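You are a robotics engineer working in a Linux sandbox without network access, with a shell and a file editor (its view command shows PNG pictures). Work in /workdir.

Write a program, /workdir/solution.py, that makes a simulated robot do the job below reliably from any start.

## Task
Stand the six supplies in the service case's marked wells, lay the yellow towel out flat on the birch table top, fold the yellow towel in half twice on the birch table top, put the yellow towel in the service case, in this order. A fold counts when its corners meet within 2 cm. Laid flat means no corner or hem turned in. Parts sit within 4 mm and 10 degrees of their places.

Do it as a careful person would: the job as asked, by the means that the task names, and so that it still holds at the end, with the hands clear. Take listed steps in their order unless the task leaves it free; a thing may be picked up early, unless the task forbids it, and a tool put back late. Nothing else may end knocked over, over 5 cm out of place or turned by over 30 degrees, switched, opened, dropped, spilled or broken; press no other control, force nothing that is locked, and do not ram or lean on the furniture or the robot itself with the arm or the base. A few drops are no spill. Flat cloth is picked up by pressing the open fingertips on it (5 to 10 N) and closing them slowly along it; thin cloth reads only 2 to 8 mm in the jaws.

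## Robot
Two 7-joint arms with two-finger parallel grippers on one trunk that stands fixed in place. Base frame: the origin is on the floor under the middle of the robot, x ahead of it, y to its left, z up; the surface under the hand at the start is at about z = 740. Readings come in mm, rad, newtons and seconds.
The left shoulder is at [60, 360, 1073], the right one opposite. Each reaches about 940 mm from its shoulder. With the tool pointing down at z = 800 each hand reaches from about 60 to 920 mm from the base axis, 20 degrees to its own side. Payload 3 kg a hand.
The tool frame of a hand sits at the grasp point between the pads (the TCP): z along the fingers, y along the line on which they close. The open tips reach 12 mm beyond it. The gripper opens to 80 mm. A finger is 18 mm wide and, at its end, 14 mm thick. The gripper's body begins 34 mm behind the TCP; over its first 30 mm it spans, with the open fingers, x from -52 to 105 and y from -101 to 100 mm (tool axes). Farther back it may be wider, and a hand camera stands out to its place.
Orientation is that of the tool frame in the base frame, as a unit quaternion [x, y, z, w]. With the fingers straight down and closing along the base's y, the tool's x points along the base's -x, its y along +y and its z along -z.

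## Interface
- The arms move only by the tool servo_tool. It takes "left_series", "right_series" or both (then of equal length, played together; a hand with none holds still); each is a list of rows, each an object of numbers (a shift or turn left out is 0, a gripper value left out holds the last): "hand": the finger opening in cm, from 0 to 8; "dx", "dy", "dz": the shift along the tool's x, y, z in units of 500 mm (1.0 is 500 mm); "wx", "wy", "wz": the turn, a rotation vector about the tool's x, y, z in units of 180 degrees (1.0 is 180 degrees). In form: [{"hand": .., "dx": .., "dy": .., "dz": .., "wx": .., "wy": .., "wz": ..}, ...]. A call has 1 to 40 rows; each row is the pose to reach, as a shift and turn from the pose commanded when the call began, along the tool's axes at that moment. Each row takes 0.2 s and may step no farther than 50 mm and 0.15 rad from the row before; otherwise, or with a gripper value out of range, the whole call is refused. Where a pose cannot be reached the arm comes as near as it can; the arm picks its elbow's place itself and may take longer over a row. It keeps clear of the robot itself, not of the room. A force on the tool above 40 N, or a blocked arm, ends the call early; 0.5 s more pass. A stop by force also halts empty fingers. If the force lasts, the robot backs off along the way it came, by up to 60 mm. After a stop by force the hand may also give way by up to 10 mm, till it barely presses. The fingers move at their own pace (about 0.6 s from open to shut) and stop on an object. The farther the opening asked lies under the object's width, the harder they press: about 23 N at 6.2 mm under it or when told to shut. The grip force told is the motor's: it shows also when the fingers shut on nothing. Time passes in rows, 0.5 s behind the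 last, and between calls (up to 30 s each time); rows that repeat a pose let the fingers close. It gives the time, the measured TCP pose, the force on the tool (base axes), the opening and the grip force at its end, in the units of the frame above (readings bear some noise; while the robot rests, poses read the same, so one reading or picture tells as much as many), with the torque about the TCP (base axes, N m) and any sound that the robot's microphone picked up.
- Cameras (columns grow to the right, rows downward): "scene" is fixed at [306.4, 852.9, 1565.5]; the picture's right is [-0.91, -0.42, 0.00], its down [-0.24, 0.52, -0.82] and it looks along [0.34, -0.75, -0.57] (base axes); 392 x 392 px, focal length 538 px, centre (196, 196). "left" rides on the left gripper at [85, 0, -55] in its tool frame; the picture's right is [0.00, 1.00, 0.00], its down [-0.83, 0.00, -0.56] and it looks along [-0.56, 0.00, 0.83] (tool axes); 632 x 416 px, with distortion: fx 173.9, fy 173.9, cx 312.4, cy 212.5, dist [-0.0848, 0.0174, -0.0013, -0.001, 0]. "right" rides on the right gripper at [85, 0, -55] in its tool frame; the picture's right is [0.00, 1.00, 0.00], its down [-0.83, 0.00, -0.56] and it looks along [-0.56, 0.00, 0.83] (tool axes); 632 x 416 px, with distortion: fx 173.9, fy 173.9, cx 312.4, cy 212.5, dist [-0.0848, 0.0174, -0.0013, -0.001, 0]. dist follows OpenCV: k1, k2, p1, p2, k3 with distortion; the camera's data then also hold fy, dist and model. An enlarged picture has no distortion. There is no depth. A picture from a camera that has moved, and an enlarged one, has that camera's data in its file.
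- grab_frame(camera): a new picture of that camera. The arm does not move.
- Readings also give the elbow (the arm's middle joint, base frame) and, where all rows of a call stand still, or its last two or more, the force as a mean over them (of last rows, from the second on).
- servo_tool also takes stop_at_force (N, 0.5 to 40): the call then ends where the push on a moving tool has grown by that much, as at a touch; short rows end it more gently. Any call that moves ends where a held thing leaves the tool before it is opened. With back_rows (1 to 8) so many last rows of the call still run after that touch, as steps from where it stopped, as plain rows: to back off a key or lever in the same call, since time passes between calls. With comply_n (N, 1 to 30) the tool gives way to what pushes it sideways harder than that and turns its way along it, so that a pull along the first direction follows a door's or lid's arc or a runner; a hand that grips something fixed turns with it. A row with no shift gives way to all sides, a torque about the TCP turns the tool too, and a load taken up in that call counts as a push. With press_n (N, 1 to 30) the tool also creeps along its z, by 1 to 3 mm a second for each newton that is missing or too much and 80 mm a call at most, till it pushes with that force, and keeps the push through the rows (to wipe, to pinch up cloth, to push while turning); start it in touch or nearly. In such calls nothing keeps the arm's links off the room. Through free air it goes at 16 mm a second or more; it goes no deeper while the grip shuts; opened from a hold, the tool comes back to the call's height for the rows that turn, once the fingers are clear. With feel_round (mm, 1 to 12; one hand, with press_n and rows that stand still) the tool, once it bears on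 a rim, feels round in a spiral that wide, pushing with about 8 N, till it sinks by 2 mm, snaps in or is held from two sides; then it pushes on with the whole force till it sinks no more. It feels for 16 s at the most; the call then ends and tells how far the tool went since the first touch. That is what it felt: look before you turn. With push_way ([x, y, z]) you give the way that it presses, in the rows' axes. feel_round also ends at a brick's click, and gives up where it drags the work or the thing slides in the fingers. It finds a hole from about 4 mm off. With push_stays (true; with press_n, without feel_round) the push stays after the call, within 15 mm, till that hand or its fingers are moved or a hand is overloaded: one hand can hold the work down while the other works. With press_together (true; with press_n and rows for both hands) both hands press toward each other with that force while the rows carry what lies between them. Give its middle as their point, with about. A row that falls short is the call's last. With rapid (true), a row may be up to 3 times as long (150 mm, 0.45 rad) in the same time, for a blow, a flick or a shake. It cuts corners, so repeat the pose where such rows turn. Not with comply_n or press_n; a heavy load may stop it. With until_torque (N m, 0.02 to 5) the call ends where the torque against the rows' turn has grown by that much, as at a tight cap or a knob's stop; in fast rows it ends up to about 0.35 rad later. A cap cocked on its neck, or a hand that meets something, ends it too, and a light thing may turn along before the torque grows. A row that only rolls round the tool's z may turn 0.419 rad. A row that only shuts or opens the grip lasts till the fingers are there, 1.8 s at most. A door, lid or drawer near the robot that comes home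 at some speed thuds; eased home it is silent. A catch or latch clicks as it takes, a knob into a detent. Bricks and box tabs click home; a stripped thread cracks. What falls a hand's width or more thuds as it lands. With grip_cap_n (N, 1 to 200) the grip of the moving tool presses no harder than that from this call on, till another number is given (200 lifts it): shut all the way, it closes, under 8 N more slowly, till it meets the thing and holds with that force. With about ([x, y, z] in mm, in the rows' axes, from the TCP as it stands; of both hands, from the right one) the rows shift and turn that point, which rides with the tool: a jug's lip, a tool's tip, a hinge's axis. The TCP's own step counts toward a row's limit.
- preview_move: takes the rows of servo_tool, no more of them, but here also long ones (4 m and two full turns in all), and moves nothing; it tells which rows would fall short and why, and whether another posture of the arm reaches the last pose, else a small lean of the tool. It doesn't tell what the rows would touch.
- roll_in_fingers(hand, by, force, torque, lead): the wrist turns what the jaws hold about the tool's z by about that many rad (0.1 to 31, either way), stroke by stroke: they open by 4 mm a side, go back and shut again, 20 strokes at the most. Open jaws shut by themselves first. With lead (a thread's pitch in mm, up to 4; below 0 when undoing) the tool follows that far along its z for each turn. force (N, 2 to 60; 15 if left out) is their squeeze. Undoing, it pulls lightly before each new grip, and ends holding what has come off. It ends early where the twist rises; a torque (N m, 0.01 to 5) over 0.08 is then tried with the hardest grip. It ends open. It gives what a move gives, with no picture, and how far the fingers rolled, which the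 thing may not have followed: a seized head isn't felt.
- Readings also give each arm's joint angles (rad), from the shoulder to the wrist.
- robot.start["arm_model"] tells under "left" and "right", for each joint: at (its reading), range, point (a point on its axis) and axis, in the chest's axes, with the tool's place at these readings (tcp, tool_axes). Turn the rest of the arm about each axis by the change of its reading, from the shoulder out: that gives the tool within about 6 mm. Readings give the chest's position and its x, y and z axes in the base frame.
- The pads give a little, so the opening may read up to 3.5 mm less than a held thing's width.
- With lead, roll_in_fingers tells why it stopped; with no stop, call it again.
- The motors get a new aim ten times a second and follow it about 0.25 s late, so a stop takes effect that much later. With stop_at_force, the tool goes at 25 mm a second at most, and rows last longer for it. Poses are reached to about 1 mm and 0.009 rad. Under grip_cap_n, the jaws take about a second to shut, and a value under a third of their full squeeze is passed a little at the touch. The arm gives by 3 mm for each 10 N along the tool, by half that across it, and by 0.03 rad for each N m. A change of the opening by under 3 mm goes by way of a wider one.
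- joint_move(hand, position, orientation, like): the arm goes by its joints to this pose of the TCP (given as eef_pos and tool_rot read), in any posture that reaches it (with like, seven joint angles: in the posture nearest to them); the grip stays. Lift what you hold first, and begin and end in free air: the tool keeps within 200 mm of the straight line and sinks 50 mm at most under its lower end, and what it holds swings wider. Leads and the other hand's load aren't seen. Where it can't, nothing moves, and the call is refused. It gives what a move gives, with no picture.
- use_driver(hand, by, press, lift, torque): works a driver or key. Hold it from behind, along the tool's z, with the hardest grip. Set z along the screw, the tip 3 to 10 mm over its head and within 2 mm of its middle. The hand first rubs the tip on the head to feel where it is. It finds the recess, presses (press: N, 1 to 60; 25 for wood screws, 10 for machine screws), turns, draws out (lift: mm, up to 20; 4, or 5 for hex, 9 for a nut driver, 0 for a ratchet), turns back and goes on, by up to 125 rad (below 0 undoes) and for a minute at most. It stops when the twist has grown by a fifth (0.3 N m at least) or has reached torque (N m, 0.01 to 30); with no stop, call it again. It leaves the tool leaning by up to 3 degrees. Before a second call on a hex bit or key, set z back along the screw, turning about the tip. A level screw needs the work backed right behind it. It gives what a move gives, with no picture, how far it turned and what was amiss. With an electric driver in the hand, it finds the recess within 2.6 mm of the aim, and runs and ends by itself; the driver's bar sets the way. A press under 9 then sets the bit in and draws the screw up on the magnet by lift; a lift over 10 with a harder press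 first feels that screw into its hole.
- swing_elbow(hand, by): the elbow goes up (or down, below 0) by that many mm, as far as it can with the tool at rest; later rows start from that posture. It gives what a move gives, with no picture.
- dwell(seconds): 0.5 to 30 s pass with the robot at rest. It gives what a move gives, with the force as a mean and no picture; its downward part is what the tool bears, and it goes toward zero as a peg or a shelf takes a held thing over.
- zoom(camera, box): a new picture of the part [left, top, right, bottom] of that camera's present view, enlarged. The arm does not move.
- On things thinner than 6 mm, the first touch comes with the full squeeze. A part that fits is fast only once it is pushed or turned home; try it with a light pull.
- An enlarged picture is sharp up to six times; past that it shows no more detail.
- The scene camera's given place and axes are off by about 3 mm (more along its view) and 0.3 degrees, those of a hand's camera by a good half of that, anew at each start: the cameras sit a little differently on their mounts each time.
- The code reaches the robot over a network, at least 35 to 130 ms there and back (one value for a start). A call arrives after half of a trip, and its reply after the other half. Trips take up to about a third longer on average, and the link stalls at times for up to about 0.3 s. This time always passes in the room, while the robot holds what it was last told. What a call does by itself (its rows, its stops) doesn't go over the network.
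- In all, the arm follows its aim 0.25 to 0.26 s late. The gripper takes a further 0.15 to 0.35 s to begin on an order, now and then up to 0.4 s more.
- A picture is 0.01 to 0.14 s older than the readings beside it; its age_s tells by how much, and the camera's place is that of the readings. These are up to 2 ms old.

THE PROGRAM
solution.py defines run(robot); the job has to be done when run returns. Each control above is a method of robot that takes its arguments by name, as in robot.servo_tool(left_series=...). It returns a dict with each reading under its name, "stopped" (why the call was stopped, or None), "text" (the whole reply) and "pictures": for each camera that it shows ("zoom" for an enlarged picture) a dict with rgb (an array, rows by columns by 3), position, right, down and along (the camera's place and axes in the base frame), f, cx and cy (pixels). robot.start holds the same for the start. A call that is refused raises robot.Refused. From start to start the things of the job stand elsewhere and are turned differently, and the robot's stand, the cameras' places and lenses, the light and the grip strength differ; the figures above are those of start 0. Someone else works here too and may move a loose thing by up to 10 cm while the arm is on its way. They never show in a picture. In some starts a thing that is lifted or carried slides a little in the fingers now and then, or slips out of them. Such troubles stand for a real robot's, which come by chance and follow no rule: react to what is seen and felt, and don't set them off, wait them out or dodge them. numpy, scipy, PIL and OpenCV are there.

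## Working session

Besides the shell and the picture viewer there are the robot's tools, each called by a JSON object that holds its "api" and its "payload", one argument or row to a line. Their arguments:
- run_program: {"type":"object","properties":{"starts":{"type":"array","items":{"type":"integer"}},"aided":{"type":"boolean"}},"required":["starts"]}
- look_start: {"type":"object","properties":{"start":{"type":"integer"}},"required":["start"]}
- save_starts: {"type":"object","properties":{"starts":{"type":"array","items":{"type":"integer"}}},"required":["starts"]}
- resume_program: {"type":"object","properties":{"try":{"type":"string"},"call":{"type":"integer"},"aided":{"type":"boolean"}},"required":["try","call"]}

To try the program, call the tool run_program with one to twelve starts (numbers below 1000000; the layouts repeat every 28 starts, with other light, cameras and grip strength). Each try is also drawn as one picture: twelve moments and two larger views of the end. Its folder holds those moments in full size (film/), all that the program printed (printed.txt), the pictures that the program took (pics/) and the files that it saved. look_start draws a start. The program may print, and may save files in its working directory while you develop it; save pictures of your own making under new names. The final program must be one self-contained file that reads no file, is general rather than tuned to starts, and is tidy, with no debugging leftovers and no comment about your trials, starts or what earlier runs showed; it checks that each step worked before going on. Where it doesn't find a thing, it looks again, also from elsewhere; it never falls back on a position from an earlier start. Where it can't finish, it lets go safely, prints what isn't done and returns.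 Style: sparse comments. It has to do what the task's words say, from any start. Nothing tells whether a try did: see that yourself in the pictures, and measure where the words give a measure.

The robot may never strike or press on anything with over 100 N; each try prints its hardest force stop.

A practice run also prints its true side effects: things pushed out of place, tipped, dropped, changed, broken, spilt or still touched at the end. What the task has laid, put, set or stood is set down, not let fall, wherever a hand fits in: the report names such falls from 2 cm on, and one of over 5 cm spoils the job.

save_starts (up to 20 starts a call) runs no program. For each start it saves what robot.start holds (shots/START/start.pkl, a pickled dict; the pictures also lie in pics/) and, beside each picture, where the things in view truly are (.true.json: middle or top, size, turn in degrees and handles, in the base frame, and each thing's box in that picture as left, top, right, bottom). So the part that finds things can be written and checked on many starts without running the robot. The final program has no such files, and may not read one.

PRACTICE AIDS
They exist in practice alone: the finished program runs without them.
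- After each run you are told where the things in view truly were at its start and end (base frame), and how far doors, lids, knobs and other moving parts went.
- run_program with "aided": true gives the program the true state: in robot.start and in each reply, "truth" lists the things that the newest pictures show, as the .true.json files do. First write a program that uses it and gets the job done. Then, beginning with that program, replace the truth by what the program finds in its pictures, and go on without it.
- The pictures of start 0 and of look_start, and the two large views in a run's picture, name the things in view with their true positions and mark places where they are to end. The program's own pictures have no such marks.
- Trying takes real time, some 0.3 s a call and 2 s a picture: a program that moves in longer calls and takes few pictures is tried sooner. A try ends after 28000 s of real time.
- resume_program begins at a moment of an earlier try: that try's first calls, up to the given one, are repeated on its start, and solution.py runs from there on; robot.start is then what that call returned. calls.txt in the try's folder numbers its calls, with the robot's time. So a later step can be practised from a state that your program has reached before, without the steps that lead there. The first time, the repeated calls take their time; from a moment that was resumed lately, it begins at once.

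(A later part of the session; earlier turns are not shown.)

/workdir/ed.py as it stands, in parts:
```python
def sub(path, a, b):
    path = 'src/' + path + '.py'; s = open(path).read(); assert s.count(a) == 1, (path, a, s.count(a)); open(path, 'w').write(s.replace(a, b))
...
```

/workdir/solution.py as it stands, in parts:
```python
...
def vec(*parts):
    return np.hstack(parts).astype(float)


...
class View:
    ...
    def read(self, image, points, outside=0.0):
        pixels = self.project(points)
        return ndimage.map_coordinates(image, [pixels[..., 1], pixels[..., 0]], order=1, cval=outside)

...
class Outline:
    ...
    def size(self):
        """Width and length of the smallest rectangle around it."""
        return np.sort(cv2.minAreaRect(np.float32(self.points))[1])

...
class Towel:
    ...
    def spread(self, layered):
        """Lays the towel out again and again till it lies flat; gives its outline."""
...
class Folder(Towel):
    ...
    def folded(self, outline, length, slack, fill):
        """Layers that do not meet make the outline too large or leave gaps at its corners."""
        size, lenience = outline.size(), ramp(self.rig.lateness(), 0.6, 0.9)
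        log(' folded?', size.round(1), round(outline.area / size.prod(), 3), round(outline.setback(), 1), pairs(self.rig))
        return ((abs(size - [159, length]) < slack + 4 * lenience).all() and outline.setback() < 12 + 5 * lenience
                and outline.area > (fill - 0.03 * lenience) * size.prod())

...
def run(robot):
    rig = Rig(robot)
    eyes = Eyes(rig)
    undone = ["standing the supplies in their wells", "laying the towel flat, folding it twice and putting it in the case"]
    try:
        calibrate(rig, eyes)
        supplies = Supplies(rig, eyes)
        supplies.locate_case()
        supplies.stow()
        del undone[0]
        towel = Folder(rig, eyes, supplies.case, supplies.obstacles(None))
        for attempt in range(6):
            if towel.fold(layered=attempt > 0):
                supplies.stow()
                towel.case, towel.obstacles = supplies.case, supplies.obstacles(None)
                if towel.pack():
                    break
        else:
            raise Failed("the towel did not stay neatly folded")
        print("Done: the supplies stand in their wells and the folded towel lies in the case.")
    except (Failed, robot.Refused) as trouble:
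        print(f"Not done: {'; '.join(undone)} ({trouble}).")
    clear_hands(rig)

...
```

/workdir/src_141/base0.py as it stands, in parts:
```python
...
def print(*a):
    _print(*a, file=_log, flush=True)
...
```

```bash
cd /workdir && cat src/g_fold.py
```

```text
def strip(outline):
    """The middle of the halved towel, the heading from its hems to its fold, and its width."""
    spine, hems = outline.side(vec(1, 0)).tip, outline.side(vec(-1, 0)).tip
    return (spine + hems) / 2, heading(spine - hems), norm(spine - hems)


class Folder(Towel):
    def straddle(self, poses):
        """Brings the open hands down to their poses, one after the other."""
        for hand in sorted(HANDS, key=lambda h: poses[h][0][0] + 40 * SIDE[h]):
            p, r, gap = poses[hand]
            if norm(self.rig.at(hand) - p) > 70:
                self.hover(hand, p + 60 * UP + 25 * r[:, 0], r, gap)
                self.rig.move(hand, p + 45 * UP, r, gap)
            self.rig.move(hand, p, r, gap, step=20)
        return all(norm(self.rig.at(h) - poses[h][0]) < 5 for h in HANDS)

    def comb(self, end, y, leans=(0, 0)):
        """Lifts the ridge and draws the hanging halves in over the table's edge, so that their hems trail."""
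        centre, half, turn = self.span()

        def pose(x, z, tilt=0):
            return bar(vec(self.edge + x, y), CLOTH + z, half, 0, tilt, leans=leans)

        log(' grip', [self.rig.gap(h) for h in HANDS], wrists(self.rig)); rel(self.rig)
        self.where = vec(self.edge + end - 55, y)
        return (self.holds() and self.both(bar(centre, CLOTH + 190, half, turn, leans=leans), step=20)
                and self.both(bar(vec(self.edge + 160, centre[1]), CLOTH + 190, half, leans=leans), pose(160, 190),
                              pose(-40, 180, -28), step=25, turn=0.1, hold=5)
                and self.both(pose(-40, 78, -28), pose(84, 36, -15), pose(end, 6), step=12) and self.holds())

    def halve(self, outline):
        """Pinches up both ends of the middle line and lets the halves hang from it."""
        rig, sides = self.rig, {h: outline.side(vec(0, SIDE[h])) for h in HANDS}
        if not self.straddle({h: (vec(s.tip + 16 * s.inward, CLOTH + 6), ori(heading(s.inward)), 48) for h, s in sides.items()}):
            return False
        for force in (6, 7, 9):
            empty = [h for h in HANDS if not self.grips(h)]
            if empty and all(self.descend(h, vec(rig.aim[h][0][:2], CLOTH), rig.aim[h][1], 48) for h in empty if force > 6):
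                self.pinch(empty, 48, force)
        if not self.comb(172, 0):
            return False
        return self.both(*[{h: (rig.aim[h][0] + by, None, 22) for h in HANDS}
                           for by in ((0, 0, 0), (0, 0, 0), (34, 0, 3), (34, 0, 60))], step=10)

    def line_up(self, outline, place, line):
        """Slides the folded towel there under the open fingertips, and turns its fold to face this heading."""
        rig = self.rig
        rig.park("left")
        self.hover("right", vec(outline.middle, CLOTH + 40), ori(heading(-outline.side(vec(1, 0)).inward)), 80)
        rig.move("right", vec(outline.middle, CLOTH + 6), step=15)
        if self.bear(right=5):
            rig.move("right", vec(place, rig.aim["right"][0][2]), ori(line), step=6, turn=0.03)
        self.where = rig.at("right")[:2]

    def gather(self, last, **forces):
        """Slides the cloth under the fingertips till the opening is this."""
        rig = self.rig
        for ease in np.linspace(1, 0.6, 8):
            count = max(int(abs(rig.gap(h) - last) / 3.9) for h in forces) + 1
            if self.bear(**{h: force * ease for h, force in forces.items()}):
                gaps = {h: vec(np.linspace(rig.gap(h), last, count)[1:], last, last) for h in forces}
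                if not rig.play({h: [(*rig.aim[h], gap) for gap in gaps[h]] for h in forces}):
                    return True
        return False

    def recess(self, hems, line):
        """How far the table shows behind the line of the hems, each millimetre up to 40 mm either side of their middle."""
        view = self.eyes.look("right", vec(hems, TABLE), 70)
        cloth = view.read(np.float32(yellow(view)), lifted(Frame(hems, line)(grid(vec(15, 0), 40, 1)), TABLE)) > 0.5
        log('  notch', *(cloth.argmax(0)[16:65:6] - 25))
        return cloth.argmax(0) - 25

    def ruck(self, hems, line):
        """The fingertips slide in between the two hems and arch the lower one, which would otherwise stay lying."""
        rig, level = self.rig, TABLE + TIP + 3
        rig.park("left")
        self.hover("right", vec(hems, CLOTH + 24), ori(line), 45)
        for _ in range(4):
            # Short moves hold the height best.
            for back, above in ((22, 20), (22, 4), (21, 0), (17, 0), (13, 0), (7, 0), (0.5, 0)):
                rig.move("right", vec(hems - back * toward(line), level + above), ori(line), 45, step=2 + above, hold=1)
            log('  level', rig.at('right')[2])
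            too_low = self.recess(hems, line)[22:59].mean() > 6.5
            if not too_low:
                self.gather(29, right=6)
            away = [rig.aim["right"][0] + vec(-back * toward(line), up) for back, up in ((0, 4), (12, 7), (12, 22))]
            rig.path({"right": [(p, None, None) for p in away]}, step=4, hold=2)
            bare = self.recess(hems, line)
            if not too_low and bare[34:47].max() > np.median(bare) + 5:
                return True
            hems, level = hems + np.clip(np.median(bare), 0, 8) * toward(line), level + (0.8 if too_low else -0.5)
        return False

    def take_ridge(self, middle, line, width):
        """Pinches up both ends of the middle line, and lets it down again if the lower hem has not come along."""
        def pose(z, *gaps):
            poses = bar(middle, CLOTH + z, width / 2 - 14, line - 90, leans=(7, 6))
            return {h: (*poses[h][:2], gap) for h, gap in itertools.zip_longest(HANDS, gaps)}

        rig, hems = self.rig, middle - width / 2 * toward(line)
        arch = 12 if self.ruck(hems, line) else 30
        # Coming from behind, the fingertips brush the upper hem down again.
        p, r, gap = pose(5, 45, 33)["right"]
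        brush = [p + vec(ahead * toward(line), up) for ahead, up in ((-20, 40), (30, 40), (30, 0), (0, 0))]
        rig.path({"right": [(q, r, gap) for q in brush]}, step=8)
        if not self.straddle(pose(5, 45, 33)):
            return False
        rel(rig, wrists(rig)); closeup(rig)
        if self.gather(16, left=4.5, right=7):
            rel(rig); closeup(rig)
            rig.go({h: (rig.aim[h][0] + 0.25 * rig.force(h)[2] * UP, None, 0) for h in HANDS}, hold=5)
            closeup(rig)
            self.both(pose(30), step=4, hold=3)
            log(' ridge', [rig.gap(h) for h in HANDS]); rel(rig)
            if all(1.5 < rig.gap(h) < 11 for h in HANDS) and self.recess(hems, line)[30:51].max() > arch:
                return True
        self.both(pose(3), pose(3, 14, 14), step=3, hold=3)
        self.gather(48, left=4.5, right=7)
        return False

    def pull_flat(self, middle, line):
        """Slides the strip's halves apart, which takes the ridge out again."""
        start, end = (bar(middle, CLOTH + 5, half, line, gap=80) for half in (120, 136))
        self.release(48)
        if self.straddle(start) and self.bear(left=5, right=5):
            self.rig.go({h: (vec(p[:2], self.rig.aim[h][0][2]), None, None) for h, (p, _, _) in end.items()}, step=2, hold=2)

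    def quarter(self, outline):
        for _ in range(6):
            middle, line, width = strip(outline)
            # At this slant the wrists stay clear of each other.
            place, slant = vec(self.edge + 130, 65), 20
            log('  strip', (middle - place).round(1), round(line, 1))
            if norm(middle - place) > 25 or abs(line - slant) > 8:
                self.line_up(outline, place, slant)
            elif self.take_ridge(middle, line, width):
                return self.comb(200, 45, (8, 2))
            else:
                self.pull_flat(middle, line)
            self.release(24)
            outline = self.overview()
            if not self.folded(outline, 317, 14, 0.92):
                break
        return False

    def take_folded(self, outline, depth):
        """Where both folds meet, one fingertip pins the cloth; the other, flush with the table, pushes all layers up to it."""
        rig, spine = self.rig, outline.side(vec(1, 0))
        line = heading(spine.inward)
        tip, r = spine.tip + (spine.worth / 2 - 17) * toward(line - 90), ori(line + 90, 0, -2.8)
        sweep = [(vec(tip + (depth - gap / 2) * spine.inward, CLOTH + 6), r, gap) for gap in np.arange(0, depth + 13, 3.6)[::-1]]
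        rig.park("right")
        self.hover("left", sweep[0][0] + 50 * UP, *sweep[0][1:])
        rig.move("left", *sweep[0], step=15)
        if not self.bear(left=6):
            return False
        sunk = (rig.aim["left"][0] - sweep[0][0])[2]
        stopped = rig.play({"left": [(p + sunk * UP, r, gap) for p, r, gap in sweep + sweep[-1:] * 3]})
        state(self.rig, ' taken', 'left'); closeup(self.rig, ['left'])
        return not stopped and 2.5 < rig.gap("left") < 20

    def draw_in(self):
        """Draws the towel slantwise over the case's near wall, which keeps it square, and lets its corner down."""
        rig, way, line = self.rig, [], self.case.yaw + 23
        leans = [ori(line - 90, lean) for lean in (-16, -8, 0, 10, 20)]
        r = next((r for r in leans if in_reach("left", vec(self.case(50, 12), RIM), r)), leans[-1])
        for back, z in ((222, 58), (135, 58), (65, 50), (0, 24)):
            p = vec(self.case(50, 12) - back * toward(line), FLOOR + z)
            while clearance(p, r, 26, self.obstacles) < 5:
                p += UP
            way.append((p, r, None))
        self.where = self.case(0, -43)
        if not rig.path({"left": way}, step=8):
            state(rig, ' in', 'left')
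            rig.play({"left": [(p + (gap / 2 - 4) * vec(toward(line), 0), r, gap) for gap in (8, 12, 16, 20, 24, 24, 24)]})

    def folded(self, outline, length, slack, fill):
        """Layers that do not meet make the outline too large or leave gaps at its corners."""
        size, lenience = outline.size(), ramp(self.rig.lateness(), 0.6, 0.9)
        log(' folded?', size.round(1), round(outline.area / size.prod(), 3), round(outline.setback(), 1), pairs(self.rig))
        return ((abs(size - [159, length]) < slack + 4 * lenience).all() and outline.setback() < 12 + 5 * lenience
                and outline.area > (fill - 0.03 * lenience) * size.prod())

    def fold(self, layered):
        """Spreads the towel and folds it twice; False if a fold went wrong."""
        outline = self.spread(layered)
        self.tail = vec(-1.5, -1.5)
        for step, length, slack, fill in ((self.halve, 317, 12, 0.93), (self.quarter, 159, 9, 0.949)):
            done = step(outline)
            self.release(24)
            outline = self.overview()
            if not (self.folded(outline, length, slack, fill) and done):
                return False
        return True

    def pack(self):
        place = self.case(-220, -138)
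        for depth in (42, 42, 42, 45, 48, 52, 56):
            outline = self.overview()
            local = self.case.local(outline.points)
            if not self.folded(outline, 159, 14, 0.885):
                break
            if local[:, 0].max() > -104:
                return abs(local - [0, -43]).max() < 113
            if norm(outline.middle - place) > 14:
                self.line_up(outline, place, self.case.yaw)
            elif self.take_folded(outline, depth):
                self.draw_in()
            self.release(24)
        return False
```

```bash
cd /workdir && cat src/f_towel.py
```

```text
CLOTH = TABLE + TIP + 1.7
Pinch = namedtuple("Pinch", "place axes opening swing")
Hem = namedtuple("Hem", "holds way turn along")


def bar(centre, z, half, turn=0.0, tilt=0.0, gap=None, yaws=(90, 90), leans=(0, 0)):
    """Both hands on a line that is turned from the y axis; yaws and leans point their fingers toward each other."""
    swing = Rot.from_rotvec(-np.radians(tilt) * vec(toward(turn + 90), 0)).as_matrix()
    return {h: (vec(centre + SIDE[h] * half * toward(turn + 90), z), swing @ ori(turn - SIDE[h] * yaw, lean), gap)
            for h, yaw, lean in zip(HANDS, yaws, leans)}


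def uncramped(poses):
    """Moves each hand out to where its elbow has room to bend."""
    outward = {h: vec(pose[0][:2] - SHOULDER[h][:2], 0) for h, pose in poses.items()}
    return {h: (p + max(315 - norm(outward[h]), 0) * unit(outward[h]), r, gap) for h, (p, r, gap) in poses.items()}


def table_edge(eyes):
    """How far ahead the light table top begins."""
    view = eyes.look_from("right", vec(420, -100, TABLE + 380), 0, vec(300, -100, TABLE), 180)
    places = grid(vec(300, -100), 150, 2)
    light = np.median(view.read(np.float32(view.rgb[..., 0]), lifted(places, TABLE)), 1)
    return places[np.gradient(light).argmax(), 0, 0]


class Towel:
    def __init__(self, rig, eyes, case, obstacles):
        self.rig, self.eyes, self.case, self.obstacles = rig, eyes, case, obstacles
        self.edge, y = table_edge(eyes), case(0, -338)[1]
        log('edge', self.edge, case(-375, 0)[0])
        self.zone = vec(max(492 - 45 * ramp(-y, 290, 390), self.edge + 195), y)
        self.where = case(-30, -330)
        self.swing = dict.fromkeys(HANDS, 0)
        self.tail = toward(125)
        self.tried = []
        self.dice = np.random.default_rng(0)

    def overview(self):
        for spot in [self.where, self.zone] + [self.case(p) for p in ((-230, -100), (0, -60), (120, -330), (-230, 200))]:
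            for _ in range(3):
                hand = "left" if spot[1] > 100 else "right"
                eye = vec(max(spot[0], 380), spot[1], TABLE + 400)
                outline = Outline(self.eyes.look_from(hand, eye, 0, vec(spot, TABLE), 280))
                if outline.area < 6000:
                    break
                moved, spot = norm(outline.middle - spot), outline.middle
                if outline.whole and moved + outline.radius < 220:
                    self.where = spot
                    outline = Outline(self.eyes.look(hand, vec(spot, TABLE), outline.radius + 15))
                    note(self.rig, outline)
                    return outline
        raise Failed("the towel was not found")

    def both(self, *poses, **options):
        self.rig.path({h: [pose[h] for pose in poses] for h in HANDS}, **options)
        return all(norm(self.rig.at(h) - poses[-1][h][0]) < 12 for h in HANDS)

    def grips(self, hand):
        return 0.7 < self.rig.gap(hand) < 25

    def holds(self):
        return all(self.grips(h) for h in HANDS)

    def span(self):
        left, right = self.rig.aim["left"][0], self.rig.aim["right"][0]
        return (left + right)[:2] / 2, norm(left - right) / 2, wrap(heading(left - right) - 90)

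    def press(self, hands, force, gap=None, hold=0):
        down = (-UP @ self.rig.aim[hands[0]][1]).tolist()
        options = {"push_way": down} if len(hands) == 1 and down[2] < 0.99 else {}
        return self.rig.go({h: (None, None, gap) for h in hands}, hold=hold, press_n=force, **options)

    def touch(self, hands, force, gap=None):
        return not self.press(hands, force, gap, hold=4) or self.bear(gap, **dict.fromkeys(hands, force))

    def bear(self, gap=None, **forces):
        """Sinks the fingertips in short steps till each hand rests on the cloth with about its force."""
        rig = self.rig
        for _ in range(10):
            missing = {h: force - rig.force(h)[2] for h, force in forces.items()}
            if max(map(abs, missing.values())) < 1.2:
                break
            rig.go({h: (rig.aim[h][0] - np.clip(0.36 * m, -3, 3) * UP, None, gap) for h, m in missing.items()}, hold=2)
        log('  bear', [(float(rig.at(h)[2]), float(rig.force(h)[2])) for h in forces])
        return all(rig.force(h)[2] > force / 3 and rig.at(h)[2] < CLOTH + 25 for h, force in forces.items())

    def descend(self, hand, p, r, opening):
        self.rig.path({hand: [(None, None, opening), (p + 50 * UP, r, opening), (p + 7 * UP, r, opening)]}, step=25)
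        return norm(self.rig.at(hand) - p - 7 * UP) < 8

    def pinch(self, hands, opening, force):
        # Near its shoulder an arm is too stiff to come down quickly.
        if any(norm(self.rig.at(h)[:2] - SHOULDER[h][:2]) < 370 for h in hands):
            self.bear(**dict.fromkeys(hands, force))
        for _ in range(3):
            if self.touch(hands, force, opening) and not self.press(hands, force, 0):
                for h in hands: log(' pinch', h, force, angles(self.rig.aim[h][1]).round(), self.rig.at(h).round(), self.rig.gap(h))
                return all(self.grips(h) for h in hands)
        return False

    def graze(self, hand, pose):
        """Shuts the fingers ever lower over the cloth till they catch its top layer."""
        for z in (11, 8.5, 6, 4, 2):
            self.rig.path({hand: [(pose.place + 22 * UP, pose.axes, None), (None, None, pose.opening),
                                  (pose.place + z * UP, None, None)]}, step=15, hold=1)
            self.rig.move(hand, gap=0)
            if self.grips(hand):
                log(' pinch', hand, f'0.{z:02.0f}', [], self.rig.gap(hand))
                return True
        return False

    def fits(self, hand, p, r, gap):
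        """Whether the hand has room there, with no wall of the case between its fingers."""
        return (p[0] > self.edge + 45 and in_reach(hand, p, r) and in_reach(hand, p + 110 * UP, r)
                and all(clearance(p, r, opening, self.obstacles) > 4 for opening in (gap, gap / 2, 0)))

    def in_case(self, p):
        return (abs(self.case.local(p)) < [100, 145]).all()

    def hover(self, hand, p, r, gap):
        """Goes to a pose over the towel, high enough to pass the supplies."""
        self.rig.travel(hand, p, r, gap, height=CLOTH + (100 if self.case.local(self.rig.at(hand))[1] < -150 else 130))

    def corner_pose(self, hand, hold, layered=False):
        """Where and how a hand can pinch behind a corner, and how far it is swung from the corner's line; or None."""
        line, (depths, opening) = heading(hold.inward), ((78, 66, 90, 48), 44) if layered else ((36, 46, 58), 56)
        options = itertools.product(depths, (0, 22, -22, 45, -45), (0, 10, -10, 19, -20, -30))
        for depth, swing, lean in sorted(options, key=lambda o: 4 * o[0] + abs(o[1]) + abs(o[2])):
            spot = hold.tip + depth * hold.inward - 17 * np.sin(np.radians(2 * swing)) * toward(line + 90)
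            p = vec(spot, CLOTH + abs(lean) / 9 + 9 * self.in_case(spot))
            if self.fits(hand, p, ori(line + swing, lean), opening):
                return Pinch(p, ori(line + swing, lean), opening, swing)
        return None

    def hem_pose(self, hand, hold, along, outline):
        """At a square corner, a pinch whose ridge runs along the hem leaves the towel its full width."""
        across = toward(heading(along) + 90)
        across = across * np.sign(across @ hold.inward)
        run, depth = ((outline.points - hold.tip) @ np.c_[along, across]).T
        rim = [run[abs(depth - d) < 4].min(initial=99) for d in (10, 39, 68)]
        for lean in (0, 10, 19, -12, -24) if max(rim) < 32 else ():
            p = vec(hold.tip + 39 * across + max(rim[0] + 14, rim[1] + 12, rim[2] + 4) * along, CLOTH + abs(lean) / 9)
            if self.fits(hand, p, ori(heading(along), lean), 48):
                return Pinch(p, ori(heading(along), lean), 48, None)
        return None

    def take(self, hand, hold, outline, along, forces=(6, 8, 10), layered=False):
        """Looks at a corner again from close by and pinches it; with no force, only its top layer."""
        def plan():
            return (along is not None and self.hem_pose(hand, hold, outline.hem(hold.tip, along), outline)
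                    or self.corner_pose(hand, hold, layered))

        pose = plan()
        for force in forces if pose else ():
            self.hover(hand, pose.place + 110 * UP, pose.axes, 80)
            outline = Outline(self.eyes.look(hand, vec(hold.tip, TABLE), 125))
            outline.points = outline.points[norm(outline.points - hold.tip) < 95]
            if len(outline.points) < 60:
                break
            before, hold = hold, outline.farthest(-hold.inward)
            log('  seen', hold.tip.round(), off(self.rig, hold.tip))
            pose = (plan() if force < 10 else self.corner_pose(hand, hold)) or norm(hold.tip - before.tip) < 8 and pose
            if not pose or not self.descend(hand, pose.place + 15 * UP * (not force), pose.axes, pose.opening):
                break
            self.swing[hand] = pose.swing
            if self.pinch([hand], pose.opening, force) if force else self.graze(hand, pose):
                return True
        return False

    def release(self, opening):
        """Opens the hands, but only low over the table."""
        rig = self.rig
        aloft = [h for h in HANDS if self.grips(h) and rig.at(h)[2] > CLOTH + 45]
        if aloft:
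            inward = vec(self.edge + 150 - np.mean([rig.at(h)[0] for h in aloft]), 0, 0)
            spots = {h: rig.aim[h][0] + inward for h in aloft}
            rig.path({h: [(p, ori(angles(rig.aim[h][1])[0], 7), None), (vec(p[:2], CLOTH + 20), None, None)]
                      for h, p in spots.items()}, step=20)
        low = [h for h in HANDS if rig.at(h)[2] < CLOTH + 100]
        if low:
            rig.go({h: (None, None, max(opening, rig.gap(h))) for h in low}, hold=1)
            rig.go({h: (rig.aim[h][0] + 50 * UP, None, None) for h in low}, step=20)
        if len(low) == 2 and self.span()[1] < 125:
            apart = vec(20 * toward(self.span()[2] + 90) + [0, 70], 0)
            rig.go({h: (rig.aim[h][0] + SIDE[h] * apart + 90 * UP, None, None) for h in low})

    def trail(self, hand, x):
        """Lifts the towel till it hangs clear of the case, then lets it down along the front of the table."""
        rig, side, shoulder = self.rig, SIDE[hand], SHOULDER[hand][:2]
        start, r = rig.at(hand)[:2], ori(self.swing[hand] / 2 - 80 * side, 15)
        aloft = vec(shoulder + np.clip(norm(start - shoulder) - 40, 400, 650) * unit(start - shoulder), CLOTH + 440)
        rig.path({hand: [(vec(start, CLOTH + 110), None, None), (aloft, ori(angles(rig.aim[hand][1])[0]), None)]}, step=22)
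        rig.path({hand: rig.arc(hand, vec(x - 20, np.clip(aloft[1], -100, 100), aloft[2]), r)}, step=28)
        rig.path({hand: rig.arc(hand, vec(x - 25, -255 * side, CLOTH + 390), r)}, step=22, hold=6)
        rig.move(hand, vec(x, 240 * side, CLOTH + 15), r, step=25)

    def draw_out(self, outline, layered):
        """One hand trails the towel by a corner; the other takes its far end and is returned."""
        rig, x, middle = self.rig, self.edge + 180, outline.points.mean(0)
        options = [(c.worth + (c.tip @ self.tail + norm(c.tip - middle)) / 55 + self.dice.normal(0, 0.15), (hand, c))
                   for hand in HANDS for c in outline.corners() if self.corner_pose(hand, c, layered)]
        if not options:
            raise Failed("the towel lies out of reach")
        first, hold = first_choice(options)[1]
        second, side = OTHER[first], SIDE[first]
        rig.park(second)
        if not self.take(first, hold, outline, None, (0, 4, 8, 10), layered):
            self.tail = toward(heading(self.tail) + 110)
            return None
        self.trail(first, x)
        eye, spot = vec(x, -190 * side, TABLE + 380), vec(x, -110 * side, TABLE)
        outline = Outline(self.eyes.look_from(second, eye, 0, spot, 200, alone=False))
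        note(rig, outline)
        self.where, self.tail = vec(x, 80 * side), vec(0, -side)
        hold = outline.point(self.tail)
        # A short trail means that the towel is still doubled.
        ready = self.grips(first) and outline.area > 3000 and norm(hold.tip - rig.at(first)[:2]) > 296
        return second if ready and self.take(second, hold, outline, toward(heading(hold.inward) + 42 * side)) else None

    def take_heap(self, outline, layered):
        """Held by opposite corners, the towel is trailed as a triangle; one hand then changes over to its tip."""
        rig, keeper = self.rig, self.draw_out(outline, layered)
        if not keeper:
            return None
        free = OTHER[keeper]
        side = SIDE[free]
        yaws = [125 if self.swing[h] is None else 90 for h in HANDS]
        half = self.tauten(vec(self.edge + 160, 55 * side), 125, 200, yaws)
        if not self.holds() or half < 150:
            return -1 if self.holds() else None
        course = [(-22, 260, -35), (-22, 90, -30), (85, 70, -20), (215, 25, 0)]
        poses = [bar(vec(self.edge + x, 55 * side), CLOTH + z, half - 10, 0, tilt, yaws=yaws) for x, z, tilt in course]
        if not (self.both(poses[0], step=20, hold=4) and self.both(*poses[1:], step=18)):
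            return None
        rig.move(free, gap=62, hold=1)
        leaning = ori(angles(rig.aim[keeper][1])[0], 14)
        rig.go({free: (rig.aim[free][0] + 70 * UP, None, None), keeper: (None, leaning, None)}, step=20)
        eye, spot = vec(self.edge + 80, 200 * side, TABLE + 330), vec(self.edge + 120, 40 * side, TABLE)
        self.where, self.tail = vec(self.edge + 180, 55 * side), np.zeros(2)
        for last in (False, True):
            outline = Outline(self.eyes.look_from(free, eye, -45 * side, spot, 180, alone=False))
            note(rig, outline)
            hold = outline.point(unit([-1, -0.25 * side]))
            overhang = self.edge + 32 - hold.tip[0]
            if last or overhang < 0:
                break
            rig.shift(keeper, vec(0, -side * min(40 + 1.8 * overhang, 150), 0), step=15)
        ready = self.grips(keeper) and outline.area > 3000
        return -1 if ready and self.take(free, hold, outline, unit(rig.at(keeper)[:2] - hold.tip), (3.5, 6, 10)) else None

    def best_hem(self, outline):
        """The side that is most like a whole hem, and not one that has just been tried."""
        corners, options, nearly_flat = outline.vertices(), [], outline.area > 0.95 * TOWEL ** 2
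        for a, b in zip(corners, corners[1:] + corners[:1]):
            length, along = norm(a.tip - b.tip), unit(b.tip - a.tip)
            worth = np.clip([a.worth, b.worth], 0, 0.7).sum() - max(abs(length - TOWEL) - 8, 0) / 40
            for way, holds in ((-1, {"left": a, "right": b}), (1, {"left": b, "right": a})):
                turn = wrap(heading(holds["left"].tip - holds["right"].tip) - 90)
                if -108 < turn < 38 and 215 < length < 340 and all(self.corner_pose(h, holds[h]) for h in HANDS):
                    bonus = 0.5 * (way > 0 if worth > 1.1 else turn < -55) + 1.3 * (way > 0 and nearly_flat)
                    bonus -= (1 + nearly_flat) * sum(along @ t > 0.8 for t in self.tried)
                    if not all(self.hem_pose(h, holds[h], toward(turn - 90 * SIDE[h]), outline) for h in HANDS):
                        bonus -= 0.6 * (worth > 1.1) + 1.4 * nearly_flat
                    options.append((worth + bonus + self.dice.normal(0, 0.05), Hem(holds, way, turn, along)))
        log('  options', [(round(float(o[0]), 1), o[1][1], round(o[1][2])) for o in options])
        return first_choice(options)

    def take_hem(self, outline, holds, way, turn, along):
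        log(' hem', way, round(turn), round(norm(holds['left'].tip - holds['right'].tip)))
        first, second = HANDS if turn > 15 else HANDS[::-1]
        self.tried.append(along)
        self.rig.park(second)
        if not self.take(first, holds[first], outline, toward(turn - 90 * SIDE[first])):
            return None
        p, r = self.rig.aim[first]
        if angles(r)[1] < -5:
            for slack in (0, 20, 40, 60):
                pose = p + vec(slack * toward(turn - 90 * SIDE[first]), 8), ori(angles(r)[0])
                if in_reach(first, *pose) and clearance(*pose, 0, self.obstacles) > 3:
                    self.rig.move(first, *pose, step=12)
                    break
        return way if self.take(second, holds[second], outline, toward(turn - 90 * SIDE[second])) else None

    def tauten(self, home, least, most, yaws=(90, 90)):
        """Lifts the towel to hang over home and draws the hands apart till it pulls; gives half their distance."""
        centre, half, turn = self.span()
        half = np.clip(half - 15, least, most - 28)
        self.both(uncramped({h: (vec(self.rig.at(h)[:2], CLOTH + 85), None, None) for h in HANDS}), step=20)
        self.both(*[uncramped(bar(centre + t * (home - centre), CLOTH + 85 + 235 * t ** 1.3, half, (1 - t) * turn, yaws=yaws))
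                    for t in (0.3, 0.6, 1)], step=30, hold=3)
        self.both(bar(home, CLOTH + 320, most, yaws=yaws), step=1.5, stop_at_force=3)
        log(' taut', round(2 * self.span()[1]), self.rig.gap('left'), self.rig.gap('right'), list(self.swing.values())); rel(self.rig)
        return max(self.span()[1] - 2, least)

    def lay(self, way):
        """Trails the towel by a taut hem, toward the robot (-1) or in over the table's edge (1)."""
        middle, y = self.zone
        half = self.tauten(vec(430, max(y, -300)), 108, 158)
        if not self.holds():
            return
        gathered = [h for h in HANDS if self.swing[h] is not None]
        yaws = [90 + ramp(half, 95, 125) * np.clip(40 * way - SIDE[h] * self.swing[h], -55, 55) if h in gathered else 90
                for h in HANDS]

        def pose(x, z, tilt, aside=0, lean=6 * ramp(-y * way, 300, 380)):
            return bar(vec(x, y + aside + 0.7 * max(146 - half, 0)), CLOTH + z, half, 0, tilt, yaws=yaws, leans=(lean, 0))

        def reached(limit, *rest):
            places = np.linspace(limit, 450, 50)
            return next((x for x in places if all(in_reach(h, *p[:2]) for h, p in pose(x, *rest).items())), places[-1])

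        end = reached(middle + 117 * way, 50, -7 * way)
        if way < 0:
            lean, drop = 22 * ramp(-y, 150, 330), 290 if gathered else 262
            start = reached(self.edge + 550, drop, 35, -20, lean)
            course = [(start - 30, 310, 35, -20, lean), (start, drop, 35, -20, lean), (start - 100, drop - 40, 30, -20, lean)]
        else:
            start, aside = self.edge - 18, max(-340 - y, 0)
            course = [(start, 320, -35, aside), (start, 190, -35, aside), (start + 70, 180, -30), (start + 160, 170, -25)]
        if (self.both(pose(*course[0]), step=20, hold=4)
                and self.both(*[pose(*c) for c in course[1:]], pose(end - 38 * way, 42, 22 * way), step=16, hold=2)
                and self.both(pose(end - 48 * way, 14, 20 * way), pose(end - 52 * way, 6, -7 * way), step=6)):
            self.land(way, pose(end, 0, 0))
            self.where, self.tail, self.tried = vec(end - 117 * way, y), np.zeros(2), [vec(0, way)]

    def land(self, way, level):
        """The leading fingers open with the strip beyond the ridge and pull out the slack; then all four iron the ridge."""
        rig = self.rig
        self.touch(HANDS, 5)
        self.touch(HANDS, 5, 52)
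        for _ in range(3):
            if not rig.go({h: (vec(p[:2] + [0, 5 * SIDE[h]], rig.aim[h][0][2]), None, None) for h, (p, _, _) in level.items()},
                          step=6, press_n=3):
                break
        rig.go({h: (vec(rig.aim[h][0][:2], CLOTH + 1), level[h][1], None) for h in HANDS}, turn=0.04)
        self.touch(HANDS, 5)
        self.touch(HANDS, 5, 76)

    def smooth(self, tip, inward):
        """One fingertip pins the cloth while the other sweeps outward from it, which turns out a curled corner or hem."""
        rig, pin = self.rig, tip + 70 * inward
        for span, lean, hand, flip in itertools.product((80, 68, 56), (0, -15, 15, -28), HANDS[::-1], (1, -1)):
            r = ori(heading(inward) - 90 * flip, lean, -1.2 * flip)
            stroke = [(vec(pin - (gap / 2 + 7) * inward, CLOTH + abs(lean) / 9), r, gap) for gap in range(8, span + 1, 6)]
            if all(self.fits(hand, *pose) for pose in (stroke[0], stroke[-1])):
                rig.park(OTHER[hand])
                self.hover(hand, stroke[0][0] + 25 * UP, r, 8)
                rig.move(hand, stroke[0][0] + 3 * UP, r, step=12)
                self.bear(**{hand: 5})
                sunk = (rig.aim[hand][0] - stroke[0][0])[2]
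                rig.play({hand: [(p + (sunk + 0.008 * gap) * UP, r, gap) for p, r, gap in stroke + stroke[-1:] * 2]})
                log('  smooth', hand, lean, span, off(rig, tip), round(sunk, 1), rig.force(hand), rig.last[hand + '_moment'])
                rig.shift(hand, 30 * UP, step=15)
                return

    def curls(self, outline):
        """How high each corner stands up from the table, from its shift when seen from elsewhere."""
        view = self.eyes.look_from("right", vec(outline.middle + [0, 220], TABLE + 400), 0, vec(outline.middle, TABLE), 200)
        tips = np.array([c.tip for c in Outline(view).vertices()])
        heights = [2 * (c.tip - tips[norm(tips - c.tip).argmin()])[1] for c in outline.vertices()]
        log('  curls', [(off(self.rig, c.tip), round(z)) for c, z in zip(outline.vertices(), heights)])
        return np.array(heights)

    def lay_anew(self, outline, layered, turn_over):
        share, (worth, hem) = outline.area / TOWEL ** 2, self.best_hem(outline)
        hopeful = hem and (worth > -0.6 if share > 0.7 else share > 0.52 and worth > 0.6 and hem.way < 0)
        way = self.take_hem(outline, *hem) if hopeful else self.take_heap(outline, layered)
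        if way:
            self.lay(-way if turn_over else way)
        self.release(62)

    def spread(self, layered):
        """Lays the towel out again and again till it lies flat; gives its outline."""
        smoothed, misses, tucks, crosswise = False, int(layered) * 2 - 1, 0, [vec(0, 1), vec(0, -1)]
        for turn in itertools.count():
            outline = self.overview()
            share, corners, lenience = outline.area / TOWEL ** 2, outline.vertices(), min(turn, 12) / 2
            faults = [c for c in corners if c.worth < (0.33 if smoothed else 0.5)] + list(outline.dents())
            log('  worth', [(off(self.rig, c.tip), round(float(c.worth), 1)) for c in corners], len(faults), round(outline.narrowest(0)), round(outline.narrowest(28)))
            square = len(corners) == 4 and outline.narrowest(0) > 300 and outline.narrowest(28) > 309 - lenience
            if square and share > 0.975 and not faults:
                heights = self.curls(outline).clip(0)
                near_left, near_right, far_right, _ = np.roll(heights, -np.argmax([c.tip @ [-1, 1] for c in corners]))
                # Curled corners would prop the folded towel open, least so at the far left: a quarter turn moves them on.
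                if 1.6 * near_left + 0.6 * (far_right + near_right) > 11 + 0.7 * lenience:
                    self.tried = crosswise * 2
                else:
                    faults = [] if smoothed else list(itertools.compress(corners, heights > 17))
                    if not faults:
                        return outline
            smoothed = bool(faults) and share > 0.92 and not smoothed
            if smoothed:
                for tip, inward, _ in faults:
                    self.smooth(tip, inward)
                continue
            if self.rig.lateness() > 1:
                raise Failed("the time ran out")
            tucked = bool(faults) and share > 0.985
            if tucked:
                # A tip that stays turned under has to trail over the table's edge, as near corners do, or else come on top.
                self.tried = crosswise * 2 if faults[0].tip[0] > outline.middle[0] else []
            tucks, misses = tucks + tucked, misses + 1 if share < 0.45 or not turn else 0
            self.lay_anew(outline, misses % 3 == 2, tucked and tucks % 5 == 0)
```

```bash
cd /workdir && cat ed.py && python3 - <<'E'
from ed import *
sub('g_fold', '''        outline = self.spread(layered)
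        self.tail = vec(-1.5, -1.5)
''', '''        outline = self.spread(layered)
        print("The towel lies flat.")
        self.tail = vec(-1.5, -1.5)
''')
sub('g_fold', '''            if not (self.folded(outline, length, slack, fill) and done):
                return False
''', '''            if not (self.folded(outline, length, slack, fill) and done):
                print("The fold is not neat, so the towel is laid out again.")
                return False
            print("The towel is folded to {:.0f} by {:.0f} mm.".format(*outline.size()))
''')
sub('h_main', '''        del undone[0]
''', '''        print("The supplies stand in their wells.")
        del undone[0]
''')
sub('h_main', '''print("Done: the supplies stand in their wells and the folded towel lies in the case.")''', '''print("The folded towel lies in the case; the job is done.")''')
E
python3 build.py && python3 -c "import ast;ast.parse(open('solution.py').read())" && grep -n "#" solution.py | head -60; grep -n "ALLOTTED" solution.py; sed -n 1,30p solution.py
```

```text
def sub(path, a, b):
    path = 'src/' + path + '.py'; s = open(path).read(); assert s.count(a) == 1, (path, a, s.count(a)); open(path, 'w').write(s.replace(a, b))
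def cut(path, a, b, new):
    path = 'src/' + path + '.py'; s = open(path).read(); i = s.index(a); j = s.index(b, i) if b else len(s); open(path, 'w').write(s[:i] + new + s[j:])
undefined {'trouble'}
unused defs []
1594 lines
1043:        # Near its shoulder an arm is too stiff to come down quickly.
1163:        # A short trail means that the towel is still doubled.
1324:                # Curled corners would prop the folded towel open, least so at the far left: a quarter turn moves them on.
1340:                # A tip that stays turned under has to trail over the table's edge, as near corners do, or else come on top.
1423:            # Short moves hold the height best.
1445:        # Coming from behind, the fingertips brush the upper hem down again.
1470:            # At this slant the wrists stay clear of each other.
19:ALLOTTED = 3600
103:        return self.last["time_s"] / ALLOTTED
"""Packs the service case: six supplies into their wells, then the towel, spread out and folded twice."""
import itertools
from collections import namedtuple

import cv2
import numpy as np
from scipy import ndimage, optimize
from scipy.spatial.transform import Rotation as Rot

HANDS = ("left", "right")
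OTHER = {"left": "right", "right": "left"}
SIDE = {"left": 1.0, "right": -1.0}
SHOULDER = {h: np.array([60.0, 360.0 * SIDE[h], 1073.0]) for h in HANDS}
UP = np.array([0.0, 0.0, 1.0])
FLIP = np.diag([-1.0, 1.0, -1.0])
TABLE = 740.0
TIP = 12.3
CRUISE = TABLE + 215
ALLOTTED = 3600


class Failed(Exception):
    pass


def vec(*parts):
    return np.hstack(parts).astype(float)


def norm(v):
```

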